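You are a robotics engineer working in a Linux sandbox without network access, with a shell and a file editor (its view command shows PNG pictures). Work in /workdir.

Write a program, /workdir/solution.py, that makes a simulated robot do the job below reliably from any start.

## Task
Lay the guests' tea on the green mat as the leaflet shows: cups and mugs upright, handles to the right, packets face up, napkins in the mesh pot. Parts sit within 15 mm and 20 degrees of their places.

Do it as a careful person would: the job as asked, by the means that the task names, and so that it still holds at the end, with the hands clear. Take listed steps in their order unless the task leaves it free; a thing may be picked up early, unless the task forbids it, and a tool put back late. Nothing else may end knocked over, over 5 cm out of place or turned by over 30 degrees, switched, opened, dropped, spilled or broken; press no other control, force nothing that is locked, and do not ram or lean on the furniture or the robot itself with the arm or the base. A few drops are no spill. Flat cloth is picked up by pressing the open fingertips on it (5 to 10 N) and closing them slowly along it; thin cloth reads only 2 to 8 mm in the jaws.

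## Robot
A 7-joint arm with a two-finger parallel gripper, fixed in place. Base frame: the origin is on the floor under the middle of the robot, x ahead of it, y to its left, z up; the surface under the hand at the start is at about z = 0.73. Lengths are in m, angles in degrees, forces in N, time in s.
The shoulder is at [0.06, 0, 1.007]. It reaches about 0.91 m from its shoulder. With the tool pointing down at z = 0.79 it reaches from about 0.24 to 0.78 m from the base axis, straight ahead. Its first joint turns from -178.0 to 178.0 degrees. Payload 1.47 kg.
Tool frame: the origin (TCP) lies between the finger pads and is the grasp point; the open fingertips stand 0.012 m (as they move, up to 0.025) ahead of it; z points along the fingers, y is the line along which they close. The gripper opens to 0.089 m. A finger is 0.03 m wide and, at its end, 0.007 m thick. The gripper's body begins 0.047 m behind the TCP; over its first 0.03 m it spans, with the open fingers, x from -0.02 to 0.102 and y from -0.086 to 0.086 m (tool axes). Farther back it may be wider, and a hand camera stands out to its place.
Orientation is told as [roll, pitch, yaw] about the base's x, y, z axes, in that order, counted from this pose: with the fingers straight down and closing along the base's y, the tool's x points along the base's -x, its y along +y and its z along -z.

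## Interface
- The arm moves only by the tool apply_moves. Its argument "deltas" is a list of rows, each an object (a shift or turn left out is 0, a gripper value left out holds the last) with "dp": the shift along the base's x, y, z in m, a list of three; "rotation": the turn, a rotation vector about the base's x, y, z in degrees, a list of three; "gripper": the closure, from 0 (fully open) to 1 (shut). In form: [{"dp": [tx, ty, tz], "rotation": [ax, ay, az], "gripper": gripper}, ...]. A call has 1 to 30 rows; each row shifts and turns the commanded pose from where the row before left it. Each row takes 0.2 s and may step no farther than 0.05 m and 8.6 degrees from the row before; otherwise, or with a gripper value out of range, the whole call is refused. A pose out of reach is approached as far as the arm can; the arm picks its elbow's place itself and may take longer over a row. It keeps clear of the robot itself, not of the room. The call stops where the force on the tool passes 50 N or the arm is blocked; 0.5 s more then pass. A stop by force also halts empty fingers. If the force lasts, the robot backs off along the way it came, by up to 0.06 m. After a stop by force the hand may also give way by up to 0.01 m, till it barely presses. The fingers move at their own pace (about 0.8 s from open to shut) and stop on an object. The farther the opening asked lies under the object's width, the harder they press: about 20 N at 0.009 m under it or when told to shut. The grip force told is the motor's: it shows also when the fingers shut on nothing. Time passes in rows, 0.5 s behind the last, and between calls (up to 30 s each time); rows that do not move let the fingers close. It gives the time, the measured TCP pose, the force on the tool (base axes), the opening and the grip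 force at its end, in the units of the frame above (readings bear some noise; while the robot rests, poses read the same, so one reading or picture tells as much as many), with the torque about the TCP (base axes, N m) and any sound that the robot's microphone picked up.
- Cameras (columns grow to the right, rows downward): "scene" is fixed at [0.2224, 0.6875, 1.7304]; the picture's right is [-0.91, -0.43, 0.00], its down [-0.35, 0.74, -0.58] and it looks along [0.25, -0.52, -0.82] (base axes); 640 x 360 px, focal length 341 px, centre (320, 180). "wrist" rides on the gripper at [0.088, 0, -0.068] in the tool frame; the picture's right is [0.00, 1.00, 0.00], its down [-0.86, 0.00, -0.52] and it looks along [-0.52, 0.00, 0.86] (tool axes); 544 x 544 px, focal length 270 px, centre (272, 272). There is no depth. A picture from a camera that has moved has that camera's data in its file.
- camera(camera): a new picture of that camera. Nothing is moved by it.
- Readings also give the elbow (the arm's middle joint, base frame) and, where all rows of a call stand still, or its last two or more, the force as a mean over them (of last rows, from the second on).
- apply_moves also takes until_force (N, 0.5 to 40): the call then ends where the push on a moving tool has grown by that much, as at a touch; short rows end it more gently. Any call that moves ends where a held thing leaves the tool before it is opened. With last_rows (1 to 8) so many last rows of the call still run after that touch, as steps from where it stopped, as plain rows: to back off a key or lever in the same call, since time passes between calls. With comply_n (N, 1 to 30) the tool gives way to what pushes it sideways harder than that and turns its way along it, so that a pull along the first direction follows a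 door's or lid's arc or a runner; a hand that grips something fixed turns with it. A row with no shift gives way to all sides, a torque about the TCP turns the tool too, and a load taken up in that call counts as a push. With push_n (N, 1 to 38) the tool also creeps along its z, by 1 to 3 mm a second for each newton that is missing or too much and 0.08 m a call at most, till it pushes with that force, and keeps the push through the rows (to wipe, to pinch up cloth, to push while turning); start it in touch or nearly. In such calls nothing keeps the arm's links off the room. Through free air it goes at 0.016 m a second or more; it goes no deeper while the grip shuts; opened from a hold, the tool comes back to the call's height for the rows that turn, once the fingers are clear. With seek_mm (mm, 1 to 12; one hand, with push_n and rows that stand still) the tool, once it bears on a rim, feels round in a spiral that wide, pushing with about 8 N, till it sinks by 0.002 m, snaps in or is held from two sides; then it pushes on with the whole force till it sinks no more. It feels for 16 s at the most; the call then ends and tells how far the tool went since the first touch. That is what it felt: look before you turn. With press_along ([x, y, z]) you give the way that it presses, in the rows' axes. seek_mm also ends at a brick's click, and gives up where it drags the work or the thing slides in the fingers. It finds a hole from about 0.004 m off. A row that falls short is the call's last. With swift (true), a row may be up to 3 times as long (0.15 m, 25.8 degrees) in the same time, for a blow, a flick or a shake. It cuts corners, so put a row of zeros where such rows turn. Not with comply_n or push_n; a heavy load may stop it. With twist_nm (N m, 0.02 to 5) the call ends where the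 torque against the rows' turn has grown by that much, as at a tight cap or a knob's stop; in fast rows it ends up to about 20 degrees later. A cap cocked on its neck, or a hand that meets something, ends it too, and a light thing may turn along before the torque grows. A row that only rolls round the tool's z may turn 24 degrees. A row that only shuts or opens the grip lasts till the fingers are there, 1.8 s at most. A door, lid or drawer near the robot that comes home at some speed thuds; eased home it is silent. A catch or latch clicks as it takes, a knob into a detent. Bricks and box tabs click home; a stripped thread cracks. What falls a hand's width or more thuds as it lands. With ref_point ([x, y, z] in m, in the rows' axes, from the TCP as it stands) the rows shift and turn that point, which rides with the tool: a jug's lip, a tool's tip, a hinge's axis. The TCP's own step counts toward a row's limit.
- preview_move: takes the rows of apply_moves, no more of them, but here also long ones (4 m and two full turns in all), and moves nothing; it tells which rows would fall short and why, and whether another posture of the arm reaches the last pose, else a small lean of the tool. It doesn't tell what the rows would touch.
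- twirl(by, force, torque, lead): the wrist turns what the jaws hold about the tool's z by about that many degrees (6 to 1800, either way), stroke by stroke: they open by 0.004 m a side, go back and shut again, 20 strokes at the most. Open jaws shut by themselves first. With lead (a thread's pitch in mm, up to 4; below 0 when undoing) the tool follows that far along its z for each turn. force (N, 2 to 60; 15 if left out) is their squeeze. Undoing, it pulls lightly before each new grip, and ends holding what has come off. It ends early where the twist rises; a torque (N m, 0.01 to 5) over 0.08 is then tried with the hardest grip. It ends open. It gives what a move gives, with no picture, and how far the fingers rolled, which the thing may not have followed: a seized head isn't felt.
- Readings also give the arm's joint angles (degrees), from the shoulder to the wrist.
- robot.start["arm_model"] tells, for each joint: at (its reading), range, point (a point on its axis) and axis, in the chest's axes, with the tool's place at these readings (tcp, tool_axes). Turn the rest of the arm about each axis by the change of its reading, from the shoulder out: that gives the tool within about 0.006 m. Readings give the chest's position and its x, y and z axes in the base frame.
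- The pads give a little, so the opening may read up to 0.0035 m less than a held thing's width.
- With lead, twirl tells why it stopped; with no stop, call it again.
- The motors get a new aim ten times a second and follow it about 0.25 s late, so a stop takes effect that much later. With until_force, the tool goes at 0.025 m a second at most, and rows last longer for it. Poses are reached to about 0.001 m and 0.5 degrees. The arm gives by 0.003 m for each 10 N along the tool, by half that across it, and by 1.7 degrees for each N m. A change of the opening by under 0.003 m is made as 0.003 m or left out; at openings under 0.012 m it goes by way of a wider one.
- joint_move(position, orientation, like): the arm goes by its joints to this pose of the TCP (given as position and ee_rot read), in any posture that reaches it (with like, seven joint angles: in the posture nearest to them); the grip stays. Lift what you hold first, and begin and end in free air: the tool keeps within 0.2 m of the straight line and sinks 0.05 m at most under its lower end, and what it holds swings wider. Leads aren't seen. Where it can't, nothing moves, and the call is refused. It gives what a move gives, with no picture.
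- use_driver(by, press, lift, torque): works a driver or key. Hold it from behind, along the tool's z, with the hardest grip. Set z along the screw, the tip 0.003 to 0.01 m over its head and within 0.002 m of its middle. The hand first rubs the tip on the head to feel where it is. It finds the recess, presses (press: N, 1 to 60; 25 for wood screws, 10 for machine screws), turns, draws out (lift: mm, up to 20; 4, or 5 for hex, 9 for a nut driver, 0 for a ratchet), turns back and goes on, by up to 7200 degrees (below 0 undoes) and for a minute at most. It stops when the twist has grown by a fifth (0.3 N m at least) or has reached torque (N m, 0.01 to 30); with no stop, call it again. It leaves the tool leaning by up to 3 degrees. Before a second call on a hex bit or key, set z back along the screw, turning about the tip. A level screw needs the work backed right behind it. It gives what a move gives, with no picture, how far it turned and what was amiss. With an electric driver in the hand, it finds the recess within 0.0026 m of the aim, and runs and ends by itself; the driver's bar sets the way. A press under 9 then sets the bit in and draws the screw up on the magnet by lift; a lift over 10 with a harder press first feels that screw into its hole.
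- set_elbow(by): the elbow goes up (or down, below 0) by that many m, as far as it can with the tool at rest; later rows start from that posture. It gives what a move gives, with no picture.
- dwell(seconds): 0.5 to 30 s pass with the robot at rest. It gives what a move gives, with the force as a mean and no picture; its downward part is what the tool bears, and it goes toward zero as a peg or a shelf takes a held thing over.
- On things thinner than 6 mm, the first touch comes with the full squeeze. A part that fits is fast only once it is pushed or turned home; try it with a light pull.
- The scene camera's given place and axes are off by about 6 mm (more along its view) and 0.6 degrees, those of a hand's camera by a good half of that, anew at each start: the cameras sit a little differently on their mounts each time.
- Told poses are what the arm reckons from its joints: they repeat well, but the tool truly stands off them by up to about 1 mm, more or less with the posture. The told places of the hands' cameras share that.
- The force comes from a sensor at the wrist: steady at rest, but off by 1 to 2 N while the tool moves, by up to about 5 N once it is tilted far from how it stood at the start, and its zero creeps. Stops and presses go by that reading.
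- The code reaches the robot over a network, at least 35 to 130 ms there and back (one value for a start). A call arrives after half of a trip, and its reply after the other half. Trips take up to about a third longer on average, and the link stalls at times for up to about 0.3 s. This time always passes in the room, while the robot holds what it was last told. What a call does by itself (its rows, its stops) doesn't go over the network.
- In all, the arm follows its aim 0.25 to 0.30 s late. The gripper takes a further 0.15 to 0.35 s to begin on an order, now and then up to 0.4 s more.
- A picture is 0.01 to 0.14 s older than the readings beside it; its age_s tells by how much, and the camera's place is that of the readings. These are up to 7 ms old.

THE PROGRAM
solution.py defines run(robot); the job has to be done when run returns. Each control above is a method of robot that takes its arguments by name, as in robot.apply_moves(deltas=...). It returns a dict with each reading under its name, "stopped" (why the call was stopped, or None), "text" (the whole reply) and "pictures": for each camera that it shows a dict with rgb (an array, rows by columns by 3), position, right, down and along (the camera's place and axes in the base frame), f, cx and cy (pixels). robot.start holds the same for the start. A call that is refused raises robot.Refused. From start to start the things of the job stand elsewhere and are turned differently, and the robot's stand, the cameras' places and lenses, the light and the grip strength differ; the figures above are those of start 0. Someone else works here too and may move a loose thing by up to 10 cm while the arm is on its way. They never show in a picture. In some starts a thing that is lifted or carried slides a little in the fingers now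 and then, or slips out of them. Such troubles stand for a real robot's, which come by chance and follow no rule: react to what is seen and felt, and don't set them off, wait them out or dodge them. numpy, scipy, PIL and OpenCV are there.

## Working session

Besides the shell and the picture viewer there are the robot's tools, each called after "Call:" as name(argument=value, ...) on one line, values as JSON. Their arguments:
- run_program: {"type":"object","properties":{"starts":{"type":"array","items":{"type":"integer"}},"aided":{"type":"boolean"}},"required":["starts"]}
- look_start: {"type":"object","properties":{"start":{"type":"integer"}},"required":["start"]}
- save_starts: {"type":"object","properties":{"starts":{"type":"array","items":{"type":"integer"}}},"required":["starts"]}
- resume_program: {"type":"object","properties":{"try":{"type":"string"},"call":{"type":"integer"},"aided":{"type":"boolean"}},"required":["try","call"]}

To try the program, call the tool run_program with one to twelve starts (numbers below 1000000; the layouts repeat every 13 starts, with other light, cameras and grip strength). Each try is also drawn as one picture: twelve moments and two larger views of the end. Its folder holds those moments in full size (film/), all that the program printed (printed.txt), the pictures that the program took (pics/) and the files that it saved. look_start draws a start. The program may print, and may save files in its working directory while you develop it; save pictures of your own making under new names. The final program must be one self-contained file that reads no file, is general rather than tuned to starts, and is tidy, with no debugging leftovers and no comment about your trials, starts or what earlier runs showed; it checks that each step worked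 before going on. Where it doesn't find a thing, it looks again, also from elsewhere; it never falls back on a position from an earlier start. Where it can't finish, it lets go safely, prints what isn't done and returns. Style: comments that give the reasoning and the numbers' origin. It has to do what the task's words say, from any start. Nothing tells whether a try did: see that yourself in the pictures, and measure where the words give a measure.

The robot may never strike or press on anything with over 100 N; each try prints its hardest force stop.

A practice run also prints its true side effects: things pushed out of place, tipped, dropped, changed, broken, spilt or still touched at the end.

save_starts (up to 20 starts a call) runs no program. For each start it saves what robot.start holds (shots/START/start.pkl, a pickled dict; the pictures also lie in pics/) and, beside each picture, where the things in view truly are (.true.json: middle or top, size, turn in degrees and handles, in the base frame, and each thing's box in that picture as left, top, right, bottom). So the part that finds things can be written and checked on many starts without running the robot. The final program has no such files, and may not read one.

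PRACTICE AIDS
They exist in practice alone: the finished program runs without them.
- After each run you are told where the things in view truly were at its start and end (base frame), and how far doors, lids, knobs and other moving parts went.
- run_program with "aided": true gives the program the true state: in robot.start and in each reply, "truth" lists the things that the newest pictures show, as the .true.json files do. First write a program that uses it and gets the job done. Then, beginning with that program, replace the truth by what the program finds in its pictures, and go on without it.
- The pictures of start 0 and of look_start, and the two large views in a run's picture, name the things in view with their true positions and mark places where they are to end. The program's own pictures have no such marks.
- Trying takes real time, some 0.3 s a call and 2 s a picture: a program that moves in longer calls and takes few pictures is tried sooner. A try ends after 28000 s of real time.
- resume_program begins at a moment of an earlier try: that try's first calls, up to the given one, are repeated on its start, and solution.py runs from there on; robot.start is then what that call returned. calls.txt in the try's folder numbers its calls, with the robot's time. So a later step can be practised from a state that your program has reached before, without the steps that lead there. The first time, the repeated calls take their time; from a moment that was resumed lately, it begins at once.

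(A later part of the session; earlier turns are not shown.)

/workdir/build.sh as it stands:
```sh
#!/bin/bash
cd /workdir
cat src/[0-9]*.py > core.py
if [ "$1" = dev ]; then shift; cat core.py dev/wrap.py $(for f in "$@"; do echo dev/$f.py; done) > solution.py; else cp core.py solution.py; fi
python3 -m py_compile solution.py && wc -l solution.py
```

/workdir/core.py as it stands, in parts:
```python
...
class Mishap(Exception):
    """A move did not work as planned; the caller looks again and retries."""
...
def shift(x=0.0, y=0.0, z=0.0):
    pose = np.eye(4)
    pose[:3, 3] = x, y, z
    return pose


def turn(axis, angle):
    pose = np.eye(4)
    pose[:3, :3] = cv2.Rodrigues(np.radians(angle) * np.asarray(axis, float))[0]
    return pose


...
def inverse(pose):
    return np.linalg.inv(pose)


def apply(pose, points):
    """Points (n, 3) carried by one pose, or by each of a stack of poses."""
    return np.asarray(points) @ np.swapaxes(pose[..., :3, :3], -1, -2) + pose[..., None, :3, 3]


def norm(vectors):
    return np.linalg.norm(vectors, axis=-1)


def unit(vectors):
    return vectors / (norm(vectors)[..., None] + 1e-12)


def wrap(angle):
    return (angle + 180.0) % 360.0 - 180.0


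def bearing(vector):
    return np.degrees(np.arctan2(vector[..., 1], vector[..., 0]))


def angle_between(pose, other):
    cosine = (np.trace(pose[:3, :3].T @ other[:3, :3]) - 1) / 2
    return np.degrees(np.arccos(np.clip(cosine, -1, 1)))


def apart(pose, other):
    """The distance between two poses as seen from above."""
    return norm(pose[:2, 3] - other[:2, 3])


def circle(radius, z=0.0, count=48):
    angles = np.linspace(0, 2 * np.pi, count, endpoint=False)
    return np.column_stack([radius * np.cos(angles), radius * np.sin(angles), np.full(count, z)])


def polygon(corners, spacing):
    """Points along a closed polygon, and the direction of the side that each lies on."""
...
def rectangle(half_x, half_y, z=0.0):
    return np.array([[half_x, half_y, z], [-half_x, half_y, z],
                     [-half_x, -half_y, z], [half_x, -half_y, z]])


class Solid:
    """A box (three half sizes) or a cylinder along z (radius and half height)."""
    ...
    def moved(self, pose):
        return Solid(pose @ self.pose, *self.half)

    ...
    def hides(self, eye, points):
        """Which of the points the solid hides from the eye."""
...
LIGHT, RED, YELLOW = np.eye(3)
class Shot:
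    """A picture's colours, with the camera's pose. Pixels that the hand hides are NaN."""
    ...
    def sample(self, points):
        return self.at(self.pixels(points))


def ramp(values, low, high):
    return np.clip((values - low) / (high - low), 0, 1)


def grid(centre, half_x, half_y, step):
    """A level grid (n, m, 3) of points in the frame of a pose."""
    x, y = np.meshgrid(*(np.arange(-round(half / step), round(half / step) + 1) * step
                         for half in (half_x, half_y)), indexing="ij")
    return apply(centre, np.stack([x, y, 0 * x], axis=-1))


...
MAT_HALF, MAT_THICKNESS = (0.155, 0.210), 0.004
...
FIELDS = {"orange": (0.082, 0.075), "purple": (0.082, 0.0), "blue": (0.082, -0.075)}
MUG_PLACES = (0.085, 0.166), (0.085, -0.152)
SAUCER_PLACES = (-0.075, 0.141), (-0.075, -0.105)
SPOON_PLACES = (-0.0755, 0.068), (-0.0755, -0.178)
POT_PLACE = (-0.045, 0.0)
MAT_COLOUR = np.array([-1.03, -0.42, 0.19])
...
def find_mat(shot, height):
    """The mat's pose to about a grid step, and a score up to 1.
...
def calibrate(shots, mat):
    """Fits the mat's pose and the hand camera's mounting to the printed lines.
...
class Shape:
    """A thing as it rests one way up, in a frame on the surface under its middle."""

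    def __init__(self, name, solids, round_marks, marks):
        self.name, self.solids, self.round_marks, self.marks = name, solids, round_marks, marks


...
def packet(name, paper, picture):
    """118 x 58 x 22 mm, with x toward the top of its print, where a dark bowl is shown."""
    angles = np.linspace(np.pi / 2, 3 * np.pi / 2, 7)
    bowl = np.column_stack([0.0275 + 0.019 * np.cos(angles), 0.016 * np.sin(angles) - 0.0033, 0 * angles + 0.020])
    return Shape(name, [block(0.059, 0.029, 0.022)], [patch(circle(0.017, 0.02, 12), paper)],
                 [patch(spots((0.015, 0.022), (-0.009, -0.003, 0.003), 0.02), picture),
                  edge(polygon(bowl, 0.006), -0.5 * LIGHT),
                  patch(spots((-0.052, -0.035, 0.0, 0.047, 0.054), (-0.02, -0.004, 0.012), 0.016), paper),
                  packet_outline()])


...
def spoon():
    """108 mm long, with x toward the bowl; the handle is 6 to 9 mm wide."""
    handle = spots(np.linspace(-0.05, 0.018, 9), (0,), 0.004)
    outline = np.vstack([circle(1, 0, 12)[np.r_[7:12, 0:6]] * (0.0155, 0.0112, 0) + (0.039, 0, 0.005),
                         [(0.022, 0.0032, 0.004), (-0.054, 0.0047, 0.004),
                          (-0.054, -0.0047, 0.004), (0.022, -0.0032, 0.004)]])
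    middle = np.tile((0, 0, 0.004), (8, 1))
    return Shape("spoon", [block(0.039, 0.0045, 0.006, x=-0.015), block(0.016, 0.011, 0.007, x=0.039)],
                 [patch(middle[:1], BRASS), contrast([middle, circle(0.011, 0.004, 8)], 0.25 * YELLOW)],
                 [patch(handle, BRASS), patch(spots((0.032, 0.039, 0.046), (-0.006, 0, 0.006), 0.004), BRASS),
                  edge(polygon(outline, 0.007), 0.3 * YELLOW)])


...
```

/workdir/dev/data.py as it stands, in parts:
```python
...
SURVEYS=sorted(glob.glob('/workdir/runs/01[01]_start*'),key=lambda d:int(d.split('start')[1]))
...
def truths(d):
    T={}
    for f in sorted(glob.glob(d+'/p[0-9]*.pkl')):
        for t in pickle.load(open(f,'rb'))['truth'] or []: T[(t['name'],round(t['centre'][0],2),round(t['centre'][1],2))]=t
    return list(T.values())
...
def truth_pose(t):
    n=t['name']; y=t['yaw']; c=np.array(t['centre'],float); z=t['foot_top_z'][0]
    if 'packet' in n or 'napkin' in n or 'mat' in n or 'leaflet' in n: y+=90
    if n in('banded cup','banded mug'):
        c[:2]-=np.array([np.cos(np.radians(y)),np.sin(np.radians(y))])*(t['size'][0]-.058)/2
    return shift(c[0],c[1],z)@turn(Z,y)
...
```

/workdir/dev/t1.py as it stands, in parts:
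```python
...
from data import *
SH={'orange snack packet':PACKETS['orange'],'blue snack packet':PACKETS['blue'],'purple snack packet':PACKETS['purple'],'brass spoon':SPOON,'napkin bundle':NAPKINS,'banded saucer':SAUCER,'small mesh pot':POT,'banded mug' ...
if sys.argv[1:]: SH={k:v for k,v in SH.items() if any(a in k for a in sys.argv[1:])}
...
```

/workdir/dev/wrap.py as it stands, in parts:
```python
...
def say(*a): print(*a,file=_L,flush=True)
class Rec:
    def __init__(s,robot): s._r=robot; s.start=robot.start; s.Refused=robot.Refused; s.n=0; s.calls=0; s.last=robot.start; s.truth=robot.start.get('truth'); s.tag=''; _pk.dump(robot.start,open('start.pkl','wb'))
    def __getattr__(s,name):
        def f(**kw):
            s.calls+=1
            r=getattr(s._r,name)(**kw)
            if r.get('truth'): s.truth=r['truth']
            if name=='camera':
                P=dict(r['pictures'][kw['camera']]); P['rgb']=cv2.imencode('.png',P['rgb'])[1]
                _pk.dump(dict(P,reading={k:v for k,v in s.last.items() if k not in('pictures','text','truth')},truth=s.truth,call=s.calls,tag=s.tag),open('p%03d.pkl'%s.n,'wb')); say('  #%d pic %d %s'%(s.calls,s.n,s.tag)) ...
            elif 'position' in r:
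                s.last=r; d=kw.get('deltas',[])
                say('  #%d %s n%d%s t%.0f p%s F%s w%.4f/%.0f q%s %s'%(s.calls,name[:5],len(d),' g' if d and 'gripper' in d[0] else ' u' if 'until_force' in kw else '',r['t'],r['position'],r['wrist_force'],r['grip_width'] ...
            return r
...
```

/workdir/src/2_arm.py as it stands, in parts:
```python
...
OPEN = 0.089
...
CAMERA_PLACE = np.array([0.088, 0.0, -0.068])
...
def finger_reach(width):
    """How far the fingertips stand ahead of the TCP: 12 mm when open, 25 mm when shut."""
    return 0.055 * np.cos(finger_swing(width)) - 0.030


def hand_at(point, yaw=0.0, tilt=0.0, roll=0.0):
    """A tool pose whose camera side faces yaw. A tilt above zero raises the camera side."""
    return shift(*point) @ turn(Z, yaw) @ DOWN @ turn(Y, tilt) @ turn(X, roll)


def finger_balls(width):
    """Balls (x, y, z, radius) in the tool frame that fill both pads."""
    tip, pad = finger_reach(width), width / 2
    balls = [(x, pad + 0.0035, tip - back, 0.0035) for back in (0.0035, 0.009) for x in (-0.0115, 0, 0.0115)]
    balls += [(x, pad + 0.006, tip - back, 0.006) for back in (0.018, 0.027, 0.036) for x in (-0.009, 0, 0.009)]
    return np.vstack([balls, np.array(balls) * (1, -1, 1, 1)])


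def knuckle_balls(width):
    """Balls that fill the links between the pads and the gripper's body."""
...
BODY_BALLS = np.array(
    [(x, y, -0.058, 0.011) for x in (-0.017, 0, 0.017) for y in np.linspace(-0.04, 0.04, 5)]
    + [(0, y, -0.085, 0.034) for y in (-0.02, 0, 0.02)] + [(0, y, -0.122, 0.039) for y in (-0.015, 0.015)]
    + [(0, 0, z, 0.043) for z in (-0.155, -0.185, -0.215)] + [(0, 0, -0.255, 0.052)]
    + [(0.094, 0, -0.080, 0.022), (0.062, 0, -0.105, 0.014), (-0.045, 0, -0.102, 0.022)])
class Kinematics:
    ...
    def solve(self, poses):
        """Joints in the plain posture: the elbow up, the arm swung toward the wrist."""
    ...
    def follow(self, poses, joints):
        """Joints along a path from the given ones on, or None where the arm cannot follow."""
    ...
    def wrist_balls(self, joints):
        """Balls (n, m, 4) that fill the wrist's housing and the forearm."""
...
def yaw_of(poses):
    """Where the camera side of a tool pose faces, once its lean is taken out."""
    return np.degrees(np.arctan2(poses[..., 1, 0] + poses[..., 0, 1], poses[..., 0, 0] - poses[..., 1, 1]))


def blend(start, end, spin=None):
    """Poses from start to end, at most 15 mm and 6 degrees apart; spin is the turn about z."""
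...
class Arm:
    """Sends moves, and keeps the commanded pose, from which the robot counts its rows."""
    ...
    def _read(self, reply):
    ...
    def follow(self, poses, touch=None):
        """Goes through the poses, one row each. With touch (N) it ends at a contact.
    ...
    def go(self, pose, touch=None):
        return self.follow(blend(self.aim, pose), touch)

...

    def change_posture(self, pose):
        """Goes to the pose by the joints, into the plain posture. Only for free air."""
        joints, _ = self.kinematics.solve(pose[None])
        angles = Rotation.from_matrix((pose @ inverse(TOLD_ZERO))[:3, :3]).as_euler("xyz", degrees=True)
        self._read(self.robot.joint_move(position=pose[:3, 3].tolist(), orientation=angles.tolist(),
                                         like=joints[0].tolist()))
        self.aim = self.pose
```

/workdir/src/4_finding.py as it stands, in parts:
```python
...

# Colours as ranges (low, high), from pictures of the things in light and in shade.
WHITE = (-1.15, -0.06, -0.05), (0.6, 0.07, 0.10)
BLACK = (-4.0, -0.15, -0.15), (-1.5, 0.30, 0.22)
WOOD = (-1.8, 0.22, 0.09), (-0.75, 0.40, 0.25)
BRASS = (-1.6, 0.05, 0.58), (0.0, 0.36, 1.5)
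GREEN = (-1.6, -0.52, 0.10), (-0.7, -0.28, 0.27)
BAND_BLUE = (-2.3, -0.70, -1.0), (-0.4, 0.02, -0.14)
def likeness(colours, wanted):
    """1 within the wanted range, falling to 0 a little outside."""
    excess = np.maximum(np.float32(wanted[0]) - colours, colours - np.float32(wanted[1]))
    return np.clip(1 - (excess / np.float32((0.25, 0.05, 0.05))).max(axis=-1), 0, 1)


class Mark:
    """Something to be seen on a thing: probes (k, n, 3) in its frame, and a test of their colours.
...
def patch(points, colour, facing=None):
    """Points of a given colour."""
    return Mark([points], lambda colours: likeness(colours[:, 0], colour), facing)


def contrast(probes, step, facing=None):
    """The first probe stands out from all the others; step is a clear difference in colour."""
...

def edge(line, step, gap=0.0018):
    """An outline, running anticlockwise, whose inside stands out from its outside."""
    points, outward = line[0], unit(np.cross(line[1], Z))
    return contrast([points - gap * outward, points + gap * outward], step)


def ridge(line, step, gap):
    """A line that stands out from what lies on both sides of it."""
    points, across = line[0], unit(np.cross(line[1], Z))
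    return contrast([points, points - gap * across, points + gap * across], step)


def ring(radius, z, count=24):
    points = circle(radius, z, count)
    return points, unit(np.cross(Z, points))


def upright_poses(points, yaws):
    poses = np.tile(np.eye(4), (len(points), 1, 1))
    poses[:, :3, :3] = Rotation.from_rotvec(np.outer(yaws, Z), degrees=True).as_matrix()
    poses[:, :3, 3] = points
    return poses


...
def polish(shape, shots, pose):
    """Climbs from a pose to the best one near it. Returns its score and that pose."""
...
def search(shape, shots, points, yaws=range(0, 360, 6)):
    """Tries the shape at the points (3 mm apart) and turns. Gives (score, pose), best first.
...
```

```bash
cd /workdir && cat > src/5_things.py <<'EOF'

# ---------------------------------------------------------------------------- the things

class Grips:
    """Ways to take a thing: (tool pose in its frame, cost).

    width is what the jaws read on it. They come in wider by play, and let go wider by slack.
    The hand comes from above, or along the fingers if slanted. With feel, the fingertips first
    touch the surface.
    """

    def __init__(self, options, width, play, slack=0.006, slanted=False, feel=False):
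        self.hands, self.costs = (np.array(column) for column in zip(*options))
        self.width, self.opening, self.release = width, min(width + play, OPEN), width + slack
        self.slanted, self.feel = slanted, feel

    def backed(self, hands, distance):
        """The hand poses drawn back by a distance."""
        return hands @ shift(z=-distance) if self.slanted else shift(z=distance) @ hands

    def holds(self, width):
        return abs(width - self.width) < min(0.007, 0.65 * self.width)


class Shape:
    """A thing as it rests one way up, in a frame on the surface under its middle.

    It looks the same after a turn by period. Where it has to be tipped, tipping holds the
    grips for that, the quarter turn as a change of frame, and the shape that it then has.
    """

    def __init__(self, name, solids, round_marks, marks, grips, period=360):
        self.name, self.solids, self.round_marks, self.marks = name, solids, round_marks, marks
        self.grips, self.period, self.tipping = grips, period, None
        self.balls = np.vstack([skin(solid) for solid in solids])
        self.height = self.balls[:, 2].max()


def skin(solid):
    """Balls of no size round a solid's foot, waist and top."""
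    rim = circle(solid.half[0], 0, 14) if len(solid.half) == 2 else np.vstack(
        [rectangle(*solid.half[:2]), polygon(rectangle(*solid.half[:2]), 0.02)[0]])
    points = apply(solid.pose, np.vstack([rim + level * solid.half[-1] * Z for level in (-1, 0, 1)]))
    return np.column_stack([points, np.zeros(len(points))])


def block(half_x, half_y, height, x=0.0, z=0.0):
    return Solid(shift(x, 0, z + height / 2), half_x, half_y, height / 2)


def drum(radius, height):
    return Solid(shift(z=height / 2), radius, height / 2)


def spots(xs, ys, z):
    return np.array(list(itertools.product(xs, ys, [z])))


def fingertips_at(x, z, yaw, tilt, width):
    """The hand whose fingertips (30 mm wide) are over x, with their lower corner at z."""
    middle = x, 0, z + 0.015 * abs(np.sin(np.radians(tilt)))
    return hand_at(middle, yaw, tilt) @ shift(z=-finger_reach(width))


def across(xs, tilts, z, width):
    """Grips across a long thing; those near its middle and upright are the safest."""
    return [(fingertips_at(x, z, yaw, tilt, width), abs(x) / 0.06 + abs(tilt) / 30)
            for x in xs for yaw in (0, 180) for tilt in tilts]


def packet(name, paper, picture):
    """118 x 58 x 22 mm, with x toward the top of its print, where a dark bowl is shown."""
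    angles = np.linspace(np.pi / 2, 3 * np.pi / 2, 7)
    bowl = np.column_stack([0.0275 + 0.019 * np.cos(angles), 0.016 * np.sin(angles) - 0.0033, np.full(7, 0.02)])
    return Shape(name + " packet", [block(0.059, 0.029, 0.013), block(0.048, 0.021, 0.022)],
                 [patch(circle(0.017, 0.02, 12), paper)],
                 [patch(spots((0.015, 0.022), (-0.009, -0.003, 0.003), 0.02), picture),
                  edge(polygon(bowl, 0.006), -0.5 * LIGHT),
                  patch(spots((-0.052, -0.035, 0.0, 0.047, 0.054), (-0.02, -0.004, 0.012), 0.016), paper),
                  edge(polygon(rectangle(0.0585, 0.0285, 0.012), 0.012), 0.3 * LIGHT, 0.0025)],
                 Grips(across((0, -0.015, 0.015), (0, -15, 15, -30, 30), 0.003, 0.058), 0.0575, 0.011, 0.005))


def spoon():
    """108 mm long, with x toward the bowl; the handle is 6 to 9 mm wide."""
    handle = spots(np.linspace(-0.05, 0.018, 9), (0,), 0.004)
    bowl = circle(1, 0, 12) * (0.0155, 0.0112, 0) + (0.039, 0, 0.005)
    ends = np.array([(-0.054, 0, 0.004), (0.0545, 0, 0.005)])
    middle = np.tile(0.004 * Z, (8, 1))
    grips = across((0.004, -0.008, -0.02, -0.032, -0.042), (0, -15, 15, -30, 30, -45, 45), 0.0, 0.008)
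    return Shape("spoon", [block(0.039, 0.0045, 0.006, x=-0.015), block(0.016, 0.011, 0.007, x=0.039)],
                 [patch(middle[:1], BRASS), contrast([middle, circle(0.011, 0.004, 8)], 0.25 * YELLOW)],
                 [patch(handle, BRASS), patch(spots((0.032, 0.039, 0.046), (-0.006, 0, 0.006), 0.004), BRASS),
                  ridge((handle, np.tile(X, (9, 1))), 0.35 * YELLOW, 0.006),
                  edge(polygon(bowl, 0.006), 0.3 * YELLOW),
                  edge((ends, np.array([-Y, Y])), 0.25 * YELLOW, 0.003)],
                 Grips(grips, 0.0075, 0.014, 0.007, feel=True))


def saucer():
    """Too wide for the jaws, so it is pinched at its rim with the hand leaning 45 degrees outward."""
    pinches = [(turn(Z, yaw) @ hand_at((0.0455, 0, 0.0125), 90 * side, 0, 45 * side)
                @ shift(z=-finger_reach(0.005)), 0) for yaw in range(0, 360, 15) for side in (-1, 1)]
    return Shape("saucer", [drum(0.053, 0.019)],
                 [patch(circle(0.041, 0.014, 12), WHITE), ridge(ring(0.049, 0.017), -0.12 * YELLOW, 0.004),
                  edge(ring(0.047, 0.016), 0.35 * LIGHT)], [],
                 Grips(pinches, 0.005, 0.011, 0.011, slanted=True), period=15)


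def pot():
    """Black mesh with a silver rim, gripped just under that rim, where it is stiff."""
    grips = [(hand_at((0, 0, 0.073), yaw, tilt), abs(tilt) / 30)
             for yaw in range(0, 360, 20) for tilt in (0, -15, 15, 30)]
    return Shape("pot", [drum(0.036, 0.088)],
                 [patch(circle(0.0348, 0.087, 12), WHITE), ridge(ring(0.0348, 0.087), 0.5 * LIGHT, 0.004),
                  patch(np.vstack([circle(0.02, 0.04, 6), circle(0.02, 0.01, 6)]), BLACK)], [],
                 Grips(grips, 0.0705, 0.0185, 0.014), period=15)


def napkins():
    """A bundle of 116 x 52 x 18 mm with a 21 mm green band: standing, and lying along x."""
    standing = Shape("napkins", [block(0.009, 0.026, 0.116)], [patch(circle(0.004, 0.116, 4), WHITE)],
                     [patch(spots((-0.004, 0.004), (-0.02, -0.01, 0, 0.01, 0.02), 0.116), WHITE),
                      edge(polygon(rectangle(0.009, 0.026, 0.116), 0.008), 0.3 * LIGHT)],
                     Grips(across((0,), (0, -20, 20), 0.092, 0.052), 0.051, 0.024), period=180)
    band = spots((-0.0103, 0.0103), np.linspace(-0.02, 0.02, 5), 0.018)
    lying = Shape("napkins", [block(0.058, 0.026, 0.018)],
                  [patch(circle(0.005, 0.018, 4), GREEN), patch(circle(0.022, 0.018, 12), WHITE)],
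                  [edge((band, np.sign(band[:, :1]) * Y), -0.5 * LIGHT),
                   patch(spots((-0.05, -0.025, 0.025, 0.05), (-0.019, 0, 0.019), 0.018), WHITE),
                   edge(polygon(rectangle(0.058, 0.026, 0.018), 0.012), 0.4 * LIGHT)],
                  Grips(across((0, -0.02, 0.02), (0, -15, 15, -30, 30), 0.002, 0.052), 0.051, 0.02), period=180)
    # The hand leans over the end that comes up, so near it that the fingers stay above the pot's rim.
    leaning = [(fingertips_at(0.040, 0.0015, yaw, side * lean, 0.052), abs(lean - 45) / 30)
               for yaw, side in ((0, -1), (180, 1)) for lean in (25, 35, 45, 55)]
    lying.tipping = Grips(leaning, 0.051, 0.02, 0.008), shift(z=0.058) @ turn(Y, -90) @ shift(z=-0.009), standing
    return [standing, lying]


def vessel(name, height, foot, waist, handle):
    """A cup or mug: upright, lying, and upside down.

    Its wall has a radius of 29 mm and a blue band; foot is its base's radius. waist is the depth
    under the rim at which it is gripped, and handle its centre line as (radius, depth).
    """
    radius, width = 0.029, 0.057
    handle = np.array([(out, 0, depth) for out, depth in handle])
    loop = Solid(shift(*(handle.min(axis=0) + handle.max(axis=0)) / 2), 0.013, 0.004, np.ptp(handle[:, 2]) / 2 + 0.004)
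    solids = [drum(radius, height), loop]

    def handle_mark(points):
        return ridge((points + 0.002 * Z, np.tile(X, (len(points), 1))), 0.15 * LIGHT, 0.0065)

    def round_grip(z, yaw, tilt):
        # With the TCP 13 mm short of the middle, the rim and the handle clear the gripper's body.
        return hand_at((0, 0, z), yaw, tilt) @ shift(z=-0.013)

    def from_above(z):
        return Grips([(round_grip(z, yaw + off, tilt), abs(off) / 50 + abs(tilt) / 30)
                      for yaw in (0, 180) for off in (0, -20, 20, -40, 40) for tilt in (0, -15, 15)], width, 0.018, 0.009)

    def tipping(z):
        # From 30 degrees one way to 60 the other, neither the camera nor the wrist meets the table.
        return Grips([(round_grip(z, 0, -30), 0)], width, 0.018, 0.007)

    half = len(handle) // 2
    base = [patch(circle(0.012, height, 6), WHITE), edge(ring(foot, height), 0.15 * LIGHT),
            even(circle(foot - 0.004, height, 16), circle(foot / 2 - 0.002, height, 16)),
            patch(circle(0.024, height - 0.012, 12), WHITE)]
    upturned = Shape(name, solids, base, [handle_mark(handle[half:])], from_above(waist))

    righted = shift(z=height) @ turn(X, 180)
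    rim = [patch(circle(0.027, height, 12), WHITE), ridge(ring(0.027, height), 0.15 * LIGHT, 0.004),
           patch(circle(0.012, 0.01, 6), WHITE)]
    upright = Shape(name, [solid.moved(righted) for solid in solids], rim,
                    [handle_mark(apply(righted, handle[:half]))], from_above(height - waist))

    laid = shift(z=radius) @ turn(Y, -90) @ shift(z=-waist)
    arc = circle(1, 0, 24)
    lying = Shape(name, [solid.moved(laid) for solid in solids], [patch(circle(0.008, 0.055, 6), WHITE)],
                  [patch(apply(laid, radius * arc + 0.008 * Z), BAND_BLUE, arc @ laid[:3, :3].T)],
                  Grips([(round_grip(radius, yaw, 0), 0) for yaw in (0, 180)], width, 0.018))
    upturned.tipping = tipping(waist), laid, lying
    lying.tipping = tipping(radius), righted @ inverse(laid), upright
    return [upright, upturned, lying]


# Each thing's shapes, the one that it is to end in first. Sizes are measured in close pictures.
PACKETS = {
    "orange": [packet("orange", ((-0.9, 0.13, 0.21), (0.2, 0.27, 0.40)), ((-1.8, -0.9, -0.16), (-0.7, -0.25, 0.05)))],
    "purple": [packet("purple", ((-0.8, -0.02, -0.16), (0.3, 0.08, -0.06)), ((-1.6, 0.1, -0.8), (-0.4, 0.45, -0.25)))],
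    "blue": [packet("blue", ((-0.8, -0.22, -0.08), (0.2, -0.08, 0.01)), ((-1.9, -0.45, -0.55), (-0.8, -0.1, -0.2)))]}
SPOON, SAUCER, POT, NAPKINS = [spoon()], [saucer()], [pot()], napkins()
MUG = vessel("mug", 0.072, 0.0285, 0.036,
             [(0.034, 0.010), (0.040, 0.010), (0.046, 0.012), (0.052, 0.018), (0.054, 0.026),
              (0.052, 0.038), (0.047, 0.047), (0.041, 0.052), (0.035, 0.055)])
CUP = vessel("cup", 0.055, 0.018, 0.024,
             [(0.034, 0.008), (0.039, 0.008), (0.044, 0.010), (0.048, 0.014), (0.049, 0.019),
              (0.048, 0.026), (0.044, 0.032), (0.039, 0.036), (0.034, 0.039)])


def leaflet():
    """A board of 420 x 305 mm that leans back by 30 degrees, in a frame under its front edge."""
    front = spots((0,), np.linspace(-0.2, 0.2, 21), 0.002)
    sides = spots((0.008, 0.016, 0.024, 0.032), (-0.21, 0.21), 0.002)
    solids = [Solid(turn(Y, -60) @ shift(0.1525), 0.1525, 0.21, 0.004), block(0.0965, 0.21, 0.008, x=0.0965),
              Solid(shift(0.193) @ turn(Y, -99) @ shift(0.134), 0.134, 0.21, 0.004)]
    return Shape("leaflet", solids, [patch(circle(0.008, 0.002, 8), WHITE), patch(circle(0.008, 0.002, 8), WOOD)],
                 [edge((front, np.tile(-Y, (21, 1))), 0.4 * LIGHT, 0.003),
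                  edge((sides[::2], np.tile(X, (4, 1))), -0.15 * RED, 0.003),
                  edge((sides[1::2], np.tile(-X, (4, 1))), -0.15 * RED, 0.003)], None)


LEAFLET = leaflet()


class Part:
    """One thing of the job, with its place, and the part that it is to stand on or in."""

    def __init__(self, shapes, place, base=None):
        self.shapes, self.place, self.base = shapes, place, base
        self.name, self.shape, self.pose = shapes[0].name, None, None
        self.tried = []             # grips that failed, in its frame

    def solids(self):
        return [solid.moved(self.pose) for solid in self.shape.solids]

    def target(self):
        """Its place; in a saucer or the pot that is the middle of these, 5 mm up."""
        if self.base is None:
            return self.place
        return shift(*(self.base.pose[:3, 3] + 0.005 * Z - self.place[:3, 3])) @ self.place

    def within(self, distance, angle):
        if self.shape is not self.shapes[0]:
            return False
        scale = 360 / self.shape.period
        turned = abs(wrap(scale * (bearing(self.pose[:, 0]) - bearing(self.place[:, 0])))) / scale
        return apart(self.pose, self.target()) < distance and turned < angle
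EOF
python3 - <<'EOF'
s=open('/workdir/src/4_finding.py').read()
s=s.replace("WOOD = (-1.8, 0.22, 0.09), (-0.75, 0.40, 0.25)","WOOD = (-1.9, 0.27, 0.12), (-0.9, 0.40, 0.33)")
s=s.replace('''def edge(line''','''def even(points, others):
    """Pairs of points that are equally light, as on one flat face."""
    return Mark([points, others], lambda colours: 1 - ramp(np.abs((colours[:, 0] - colours[:, 1]) @ LIGHT), 0.05, 0.15))


def edge(line''')
open('/workdir/src/4_finding.py','w').write(s)
EOF
cat > src/6_room.py <<'EOF'

# ---------------------------------------------------------------------------- the room

def carried(poses, balls):
    """Balls (x, y, z, radius) carried by each of the poses."""
    return np.concatenate([apply(poses, balls[:, :3]), np.tile(balls[:, 3:], (len(poses), 1, 1))], axis=2)


class Room:
    """What is known of the table: the mat, the parts, fixed obstacles and where it is bare."""

    STEP = 0.003

    def __init__(self, mat):
        self.mat, self.parts = mat, []
        self.table = mat[2, 3] - MAT_THICKNESS
        # The robot's own foot and column.
        self.fixtures = [Solid(shift(0.06, 0, 0.9), 0.085, 0.2), Solid(shift(0.03, 0, 0.4), 0.15, 0.15, 0.35)]
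        self.cells = grid(mat @ shift(0.1, 0.1, -MAT_THICKNESS), 0.5, 0.8, self.STEP)
        self.bare = self.on_mat = self.off_mat(self.cells) < 0.004
        self._measure()

    def off_mat(self, points):
        """How far points lie outside the mat's edge, below zero inside."""
        return (np.abs(apply(inverse(self.mat), points)[..., :2]) - MAT_HALF).max(axis=-1)

    def surface(self, points):
        return self.table + MAT_THICKNESS * (self.off_mat(points) < 0)

    def solids(self, but=None):
        known = [part for part in self.parts if part.pose is not None and part is not but]
        return self.fixtures + [solid for part in known for solid in part.solids()]

    def hidden(self, eye, points, solids):
        return np.any([solid.hides(eye, points) for solid in solids], axis=0)

    def note(self, shot):
        """Marks the table bare or not, wherever the picture shows it from steeply above."""
        colours = shot.sample(self.cells)
        seen = np.isfinite(colours[..., 0]) & (unit(shot.pose[:3, 3] - self.cells)[..., 2] > 0.72)
        seen[seen] = ~self.hidden(shot.pose[:3, 3], self.cells[seen], self.solids())
        wood = likeness(ndimage.median_filter(np.nan_to_num(colours), (3, 3, 1)), WOOD) > 0.5
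        self.bare = self.on_mat | np.where(seen, wood, self.bare)
        self._measure()

    def _measure(self):
        # Brown things beyond the table's edge are not joined to the mat by broad stretches of wood.
        regions, _ = ndimage.label(ndimage.binary_opening(self.bare, np.ones((3, 3))))
        top = regions == np.bincount(regions[self.on_mat]).argmax()
        hull = cv2.convexHull(np.argwhere(top)[:, ::-1].astype(np.int32))
        self.top = cv2.fillConvexPoly(np.zeros(top.shape, np.uint8), hull, 1) > 0
        bare = self.bare & self.top
        self.free = self.STEP * ndimage.distance_transform_edt(bare)
        clutter = self.top & ~bare
        self.uncluttered = self.STEP * (ndimage.distance_transform_edt(~clutter) - ndimage.distance_transform_edt(clutter))

    def lookup(self, field, points):
        index = (points - self.cells[0, 0]) @ self.mat[:3, :2] / self.STEP
        return ndimage.map_coordinates(field, np.moveaxis(index, -1, 0), order=1, mode="nearest")

    def add_wall(self):
        """The wall stands on the table's far edge: the nearest line behind the mat with no table beyond."""
        points = self.cells[self.top]
        lines = [self.mat @ turn(Z, yaw) for yaw in range(-30, 31)]
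        depths = [apply(inverse(line), points)[:, 0].max() for line in lines]
        best = np.argmin(depths / np.cos(np.radians(range(-30, 31))))
        self.fixtures.append(Solid(lines[best] @ shift(depths[best] + 0.1), 0.1, 1.5, 1.5))

    def gap(self, balls, but=None):
        """The least distance from each row of balls to the solids, up to 50 mm."""
        centres, radii = balls[..., :3], balls[..., 3]
        middles = centres.mean(axis=1)
        spans = (norm(centres - middles[:, None]) + radii).max(axis=1)
        gaps = np.full(len(balls), 0.05)
        for solid in self.solids(but):
            near = solid.distance(middles) - spans < gaps
            if near.any():
                gaps[near] = np.minimum(gaps[near], (solid.distance(centres[near]) - radii[near]).min(axis=1))
        return gaps

    def headroom(self, balls):
        """The same for the table top, and for what else lies on it, taken as 18 mm high like the tray."""
        centres, radii = balls[..., :3], balls[..., 3]
        over = centres[..., 2] - self.surface(centres) - radii
        beside = self.lookup(self.uncluttered, centres) - radii
        return over.min(axis=1), np.maximum(over - 0.018, beside).min(axis=1)
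EOF
cat > src/7_planning.py <<'EOF'

# ---------------------------------------------------------------------------- planning

HOVER = 0.08                        # from here the hand camera sees a thing between the fingertips
SIGHT = 16                          # at this tilt the clear middle of its picture looks straight down


class Planner:
    """Chooses views, grips and routes that the arm can reach without touching anything."""

    def __init__(self, arm, room):
        self.arm, self.room, self.kinematics = arm, room, arm.kinematics

    def strain(self, hands, width, but=None, grips=None):
        """A cost for each hand pose, infinite where it is out of reach or something is in the way.

        With grips, the way in is checked too.
        """
        joints, hit = self.kinematics.solve(hands)
        costs = np.full(len(hands), np.inf)
        if not hit.any():
            return costs
        hands, joints = hands[hit], joints[hit]
        fingers = carried(hands, np.vstack([finger_balls(width), knuckle_balls(width)]))
        bulk = np.hstack([carried(hands, BODY_BALLS), self.kinematics.wrist_balls(joints)])
        floor, clutter = self.room.headroom(bulk)
        tight, wide = np.full(len(hands), np.inf), floor
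        for distance in (0, 0.025, 0.05, HOVER) if grips else (0,):
            back = np.zeros((len(hands), 1, 4))
            if grips:
                back[:, 0, :3] = (grips.backed(hands, distance) - hands)[:, :3, 3]
            tight = np.minimum(tight, self.room.gap(fingers + back, but))
            wide = np.minimum(wide, self.room.gap(bulk + back, but))
        # The map of clutter is rough, so it only counts against a pose and does not rule it out.
        cost = (1.5 * ramp(tight, 0.008, 0) + 1.5 * ramp(wide, 0.03, 0.004) + 2 * ramp(clutter, 0.006, -0.006)
                + 2 * ramp(self.room.headroom(fingers)[1], 0.001, -0.008)
                + 0.5 * ramp(np.abs(joints[:, 6]), 90, 170) + 0.5 * ramp(np.abs(joints[:, 4]), 45, 115)
                + ramp(joints[:, 3], 45, 27) + ramp(joints[:, 3], 160, 175))
        costs[hit] = np.where((tight > 0) & (wide > 0.004), cost, np.inf)
        return costs

    def views(self, point, distance, but=None, avoid=()):
        """Hand poses that show the point from about that far, best first; avoid lists used camera places."""
        hands, costs = [], []
        for yaw, slope, extra in itertools.product(range(0, 360, 20), (0, -12, 12, 25, 40), (0, 0.06, 0.13)):
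            yaw += yaw_of(self.arm.aim)
            eye = point - (distance + extra) * hand_at((0, 0, 0), yaw, slope)[:3, 2]
            hands.append(hand_at(eye, yaw, slope + SIGHT) @ shift(*-CAMERA_PLACE))
            costs.append(abs(slope) / 25 + extra / 0.08 + abs(wrap(yaw - yaw_of(self.arm.aim))) / 200
                         + sum(3 * ramp(norm(eye - used), 0.12, 0.04) for used in avoid))
        hands = np.array(hands)
        costs = costs + self.strain(hands, OPEN)
        # The sight line is checked from the point's side, for the point and a ring round it.
        eyes = apply(hands, [CAMERA_PLACE])[:, 0]
        for spot in point + circle(0.04, 0, 6):
            costs += 0.6 * self.room.hidden(spot, eyes, self.room.solids(but))
        return [hands[index] for index in np.argsort(costs)[:6] if np.isfinite(costs[index])]

    def transfer(self, part, grips, targets, extra=0.0):
        """The best grip (a tool pose in the part's frame) and target (that frame at the end), or None."""
        picks = grips.costs + self.strain(part.pose @ grips.hands, grips.opening, part, grips)
        for failed in part.tried:
            picks += [1.5 * ramp(norm((hand - failed)[:3, 3]) + angle_between(hand, failed) / 1000, 0.03, 0)
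                      for hand in grips.hands]
        best = [index for index in np.argsort(picks)[:max(6, 400 // len(targets))] if np.isfinite(picks[index])]
        if not best:
            return None
        places = (targets[:, None] @ grips.hands[best]).reshape(-1, 4, 4)
        costs = self.strain(places, grips.release, part, grips).reshape(len(targets), -1)
        spin = np.abs(wrap(yaw_of(places).reshape(costs.shape) - yaw_of(part.pose @ grips.hands[best])))
        costs += picks[best] + np.reshape(extra, (-1, 1)) + spin / 400
        target, grip = np.unravel_index(costs.argmin(), costs.shape)
        return (grips.hands[best[grip]], targets[target]) if np.isfinite(costs.min()) else None

    def free_spots(self, part, radius, for_long):
        """Level places with room for a circle, nearest first. A long stay keeps off the parts' places."""
        room = self.room
        points = room.cells[::8, ::8].reshape(-1, 3).copy()
        points[:, 2] = room.surface(points)
        others = room.solids(part)
        if for_long:
            others += [solid.moved(other.place) for other in room.parts for solid in other.shapes[0].solids]
        space = np.min([solid.distance(points + 0.01 * Z) for solid in others], axis=0)
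        space = np.minimum(space, room.lookup(room.free, points))
        level = np.minimum(space, np.abs(room.off_mat(points)) + 0.015)
        # The arm is at its most nimble 0.45 to 0.6 m from its axis.
        out = norm((points - self.kinematics.shoulder)[:, :2])
        costs = (norm(points - part.pose[:3, 3]) / 0.5 + 2 * ramp(space, radius + 0.04, radius)
                 + ramp(out, 0.42, 0.3) + 2 * ramp(out, 0.58, 0.75))
        chosen = []
        for index in np.argsort(costs):
            if level[index] > radius and all(norm(points[index] - points[other]) > 0.04 for other in chosen):
                chosen.append(index)
        return points[chosen[:8]], costs[chosen[:8]]

    def route(self, goal, part=None, load=np.zeros((0, 4))):
        """Poses that lead up, across and down to the goal, as low as the way allows, or None.

        load holds the balls of the held part in the tool frame.
        """
        start, room = self.arm.aim, self.room
        hand = np.vstack([finger_balls(self.arm.width), knuckle_balls(self.arm.width), BODY_BALLS])
        # The hand turns the way round that keeps the last joint within its range.
        change = self.kinematics.solve(goal[None])[0][0] - self.arm.joints
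        spin = change[0] - change[6]
        spin += wrap(yaw_of(goal) - yaw_of(start) - spin)
        aside = np.cross(goal[:3, 3] - start[:3, 3], Z)
        options = itertools.product((0, 0.02, 0.035, 0.05, 0.07, 0.09, 0.12, 0.15, 0.2, 0.26, 0.33),
                                    (0, -0.15, 0.15, -0.35, 0.35), (1, 0.35))
        for rise, bend, care in sorted(options, key=lambda way: way[0] + 0.1 * abs(way[1]) + 0.2 * (1 - way[2])):
            level = min(start[2, 3], goal[2, 3]) + rise
            first, last = (shift(z=max(0, level - pose[2, 3])) @ pose for pose in (start, goal))
            middle = np.array([first] + blend(first, last, spin))
            middle[:, :3, 3] += bend * np.outer(np.sin(np.linspace(0, np.pi, len(middle))), aside)
            balls = carried(middle, np.vstack([hand, load]))
            margin = care * (0.012 if part else 0.025)
            if np.min(room.headroom(balls)) < margin or room.gap(balls, part).min() < margin:
                continue
            path = np.array(blend(start, first) + list(middle[1:]) + blend(last, goal))
            joints = self.kinematics.follow(path, self.arm.joints)
            if joints is None:
                continue
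            gaps = room.gap(np.hstack([carried(path, hand), self.kinematics.wrist_balls(joints)]), part)
            if gaps.min() > min(0.002, gaps[0], gaps[-1]) - 0.001:
                return path
        return None
EOF
cat > src/8_job.py <<'EOF'

# ---------------------------------------------------------------------------- the job

TRUSTED = 0.72                      # right finds score 0.8 and more, wrong ones under 0.7
GOOD = 0.007, 9                     # about half of what the task allows, to leave room for our own error
PASSABLE = 0.012, 16


class Job:
    def __init__(self, robot):
        self.robot, self.arm = robot, Arm(robot)
        self.mounting, self.tint = np.eye(4), 0.0
        self.room = self.planner = None
        self.held = None            # (part, grips, hand pose in its frame) while the jaws hold it

    # ---- looking

    def picture(self):
        return self.robot.camera(camera="wrist")["pictures"]["wrist"], self.arm.pose, self.arm.width

    def shoot(self):
        return Shot(*self.picture(), self.mounting, self.tint)

    def set_up(self):
        """Finds the mat, calibrates the hand camera on it, and lists the parts with their places."""
        arm = self.arm
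        height = 0.73 + MAT_THICKNESS
        _, mat = find_mat(Shot(self.robot.start["pictures"]["scene"]), height)
        # Nothing on the table is higher than the leaflet's 0.27 m.
        arm.go(shift(z=max(0, height + 0.35 - arm.pose[2, 3])) @ arm.pose)
        heading = bearing(mat[:, 0])

        def over(point, yaw, slope, distance):
            eye = point - distance * hand_at((0, 0, 0), yaw, slope)[:3, 2]
            return hand_at(eye, yaw, slope + SIGHT) @ shift(*-CAMERA_PLACE)

        arm.change_posture(over(mat[:3, 3], heading, 0, 0.4))
        pictures = [self.picture()]
        _, mat = find_mat(Shot(*pictures[0]), height)
        # Views from opposite sides tell an error of the camera's mounting from one of the mat's place.
        for yaw, slope in ((80, -25), (0, 0), (-80, 25)):
            arm.go(over((mat @ shift(-0.02))[:3, 3], heading + yaw, slope, 0.27))
            pictures.append(self.picture())
        mat, self.mounting, quality = calibrate([Shot(*picture) for picture in pictures], mat)
        if quality < 0.5:
            raise Mishap("the mat was not found")
        colours = [Shot(*picture, self.mounting).sample(grid(mat, 0.14, 0.19, 0.005)) for picture in pictures]
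        self.tint = np.nanmedian(colours, axis=(0, 1, 2)) - MAT_COLOUR
        self.room = Room(mat)
        self.planner = Planner(arm, self.room)

        def at(place, yaw=0):
            return mat @ shift(*place) @ turn(Z, yaw)

        # Of two alike, the place farther from where they wait comes first, so none is carried over its twin.
        saucers = [Part(SAUCER, at(place)) for place in SAUCER_PLACES]
        pot = Part(POT, at(POT_PLACE))
        self.room.parts = (
            [Part(PACKETS[colour], at(place)) for colour, place in FIELDS.items()]
            + [Part(MUG, at(place, -90)) for place in MUG_PLACES[::-1]] + saucers
            + [Part(CUP, saucer.place @ turn(Z, -90), saucer) for saucer in saucers[::-1]]
            + [Part(SPOON, at(place)) for place in SPOON_PLACES[::-1]] + [pot, Part(NAPKINS, pot.place, pot)])
        return Shot(*pictures[0], self.mounting, self.tint)

    def sweep(self, places):
        """Pictures of the places (in the mat's frame) from above everything on the table."""
        shots = []
        for place in places:
            point = (self.room.mat @ shift(*place))[:3, 3]
            yaw = bearing(point - self.arm.kinematics.shoulder)
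            for slope in (0, 10, 20, 30, 40):
                eye = point - 0.4 / np.cos(np.radians(slope)) * hand_at((0, 0, 0), yaw, slope)[:3, 2]
                hand = hand_at(eye, yaw, slope + SIGHT) @ shift(*-CAMERA_PLACE)
                if np.isfinite(self.planner.strain(hand[None], OPEN)[0]):
                    self.arm.go(shift(z=max(0, hand[2, 3] - self.arm.aim[2, 3])) @ self.arm.aim)
                    self.travel(hand)
                    shots.append(self.shoot())
                    break
        return shots

    def survey(self):
        """Finds the leaflet, the wall, the bare table and the parts."""
        shots = [self.set_up()]
        shots += self.sweep([(0, -0.36), (0.3, -0.36), (0.28, 0), (0.3, 0.4), (0, 0.4)])
        room = self.room
        heading = bearing(room.mat[:, 0])
        finds = search(LEAFLET, shots, room.cells.reshape(-1, 3), heading + np.arange(-45, 46, 1.5))
        if not finds or finds[0][0] < 0.5:
            raise Mishap("the leaflet was not found, so the way is not known to be free")
        room.fixtures += [solid.moved(finds[0][1]) for solid in LEAFLET.solids]
        for shot in shots:
            room.note(shot)
        room.add_wall()
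        self.assign(shots)

    def assign(self, shots):
        """Gives each part that is missing the best find of its kind that is not another part."""
        room = self.room
        points = room.cells[ndimage.binary_dilation(room.top, iterations=3)]
        points = points[norm(points - self.arm.kinematics.shoulder) < 1.0]
        for _, twins in itertools.groupby([part for part in room.parts if part.pose is None], lambda part: part.name):
            twins = list(twins)
            finds = sorted((find for shot in shots for find in self.finds(twins[0], shot, points)),
                           key=lambda find: -find[0])
            chosen = []
            for _, shape, pose in finds:
                if len(chosen) < len(twins) and all(apart(pose, other) > 0.02 for _, other in chosen):
                    chosen.append((shape, pose))
            for part, find in zip(twins, sorted(chosen, key=lambda find: apart(find[1], room.mat))):
                part.shape, part.pose = find

    def finds(self, part, shot, points):
        """Trusted finds (score, shape, pose) of the part among the points."""
        room, eye = self.room, shot.pose[:3, 3]
        points = points[unit(eye - points)[:, 2] > 0.6]
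        points = points[~room.hidden(eye, points, room.fixtures)]
        points[:, 2] = room.surface(points)
        if part.base is not None and part.base.pose is not None:
            points[norm((points - part.base.pose[:3, 3])[:, :2]) < 0.025, 2] = part.target()[2, 3]
        twins = [other for other in room.parts if other.name == part.name and other is not part and other.pose is not None]
        return [(score, shape, pose) for shape in part.shapes[:2] for score, pose in search(shape, [shot], points)
                if score > TRUSTED and all(apart(pose, twin.pose) > 0.015 for twin in twins)]

    def view(self, point, distance, part=None, avoid=()):
        for hand in self.planner.views(point, distance, part, avoid):
            path = self.planner.route(hand)
            if path is not None:
                self.drive(path)
                if abs(self.arm.joints[2]) > 12:
                    self.arm.raise_elbow()
                return self.shoot()
        raise Mishap("no view of it can be reached")

    def look(self, part):
        """Finds the part anew from right above it, or else from other sides and farther off."""
        if self.arm.width < OPEN - 0.005:
            self.arm.grip(OPEN)
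        used = []
        for distance in (0.25, 0.25, 0.3, 0.36, 0.42):
            aimed = part.pose
            shot = self.view(aimed[:3, 3] + part.shape.height / 2 * Z, distance, part, used)
            points = grid(aimed, 0.55 * distance, 0.55 * distance, 0.003).reshape(-1, 3)
            finds = self.finds(part, shot, points)
            if finds:
                _, part.shape, part.pose = max(finds, key=lambda find: find[0] - 0.3 * apart(find[2], aimed))
                self.room.note(shot)
                if apart(part.pose, aimed) < 0.04:
                    return
            else:
                used.append(shot.pose[:3, 3])
        raise Mishap("it is not to be seen")

    # ---- moving

    def drive(self, path):
        stopped = self.arm.follow(list(path))
        if stopped:
            raise Mishap(f"the arm stopped: {stopped}")

    def travel(self, goal):
        part, load = None, np.zeros((0, 4))
        if self.held:
            part, _, hand = self.held
            load = carried(inverse(hand)[None], part.shape.balls)[0]
        path = self.planner.route(goal, part, load)
        if path is None:
            raise Mishap("there is no free way")
        self.drive(path)

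    def touch(self, goal, force):
        """Goes on in rows of 2 mm, so that a contact stays gentle. True if it met one."""
        start = self.arm.aim
        way = goal[:3, 3] - start[:3, 3]
        parts = np.linspace(0, 1, int(norm(way) / 0.002) + 2)[1:]
        return bool(self.arm.follow([shift(*part * way) @ start for part in parts], force))

    def fetch(self, part, grips, hand):
        """Comes in to the part and grips it."""
        arm = self.arm
        self.travel(grips.backed(part.pose @ hand, HOVER))
        # Someone may have moved it while the arm was on its way.
        score, seen = polish(part.shape, [self.shoot()], part.pose)
        if score < 0.55 or apart(seen, part.pose) > 0.007:
            raise Mishap("it is no longer where it was")
        goal = part.pose @ hand
        arm.grip(grips.opening)
        if grips.feel:
            blocked = arm.go(grips.backed(goal, 0.018), 4)
            if not blocked and self.touch(grips.backed(goal, -0.005), 2):
                arm.go(grips.backed(arm.aim, 0.0007))
        else:
            blocked = arm.go(grips.backed(goal, 0.012), 4) or self.touch(goal, 4)
            blocked = blocked and norm((arm.pose - goal)[:3, 3]) > 0.004
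        if blocked:
            part.tried.append(hand)
            arm.go(grips.backed(goal, HOVER))
            raise Mishap("the fingers met something")
        self.seize(part, grips, hand)

    def seize(self, part, grips, hand):
        # 15 mm under its width gives the full squeeze.
        self.arm.grip(max(0, grips.width - 0.015))
        if not grips.holds(self.arm.width):
            part.tried.append(hand)
            self.arm.grip(grips.opening)
            self.arm.go(grips.backed(self.arm.aim, HOVER))
            raise Mishap("the jaws did not close on it")
        self.held = part, grips, hand

    def deliver(self, target):
        """Carries the held part till its frame is at the target, sets it down and opens a little."""
        part, grips, hand = self.held
        goal = target @ hand
        self.travel(shift(z=0.014) @ goal)
        if not grips.holds(self.arm.width):
            raise Mishap("it slipped out")
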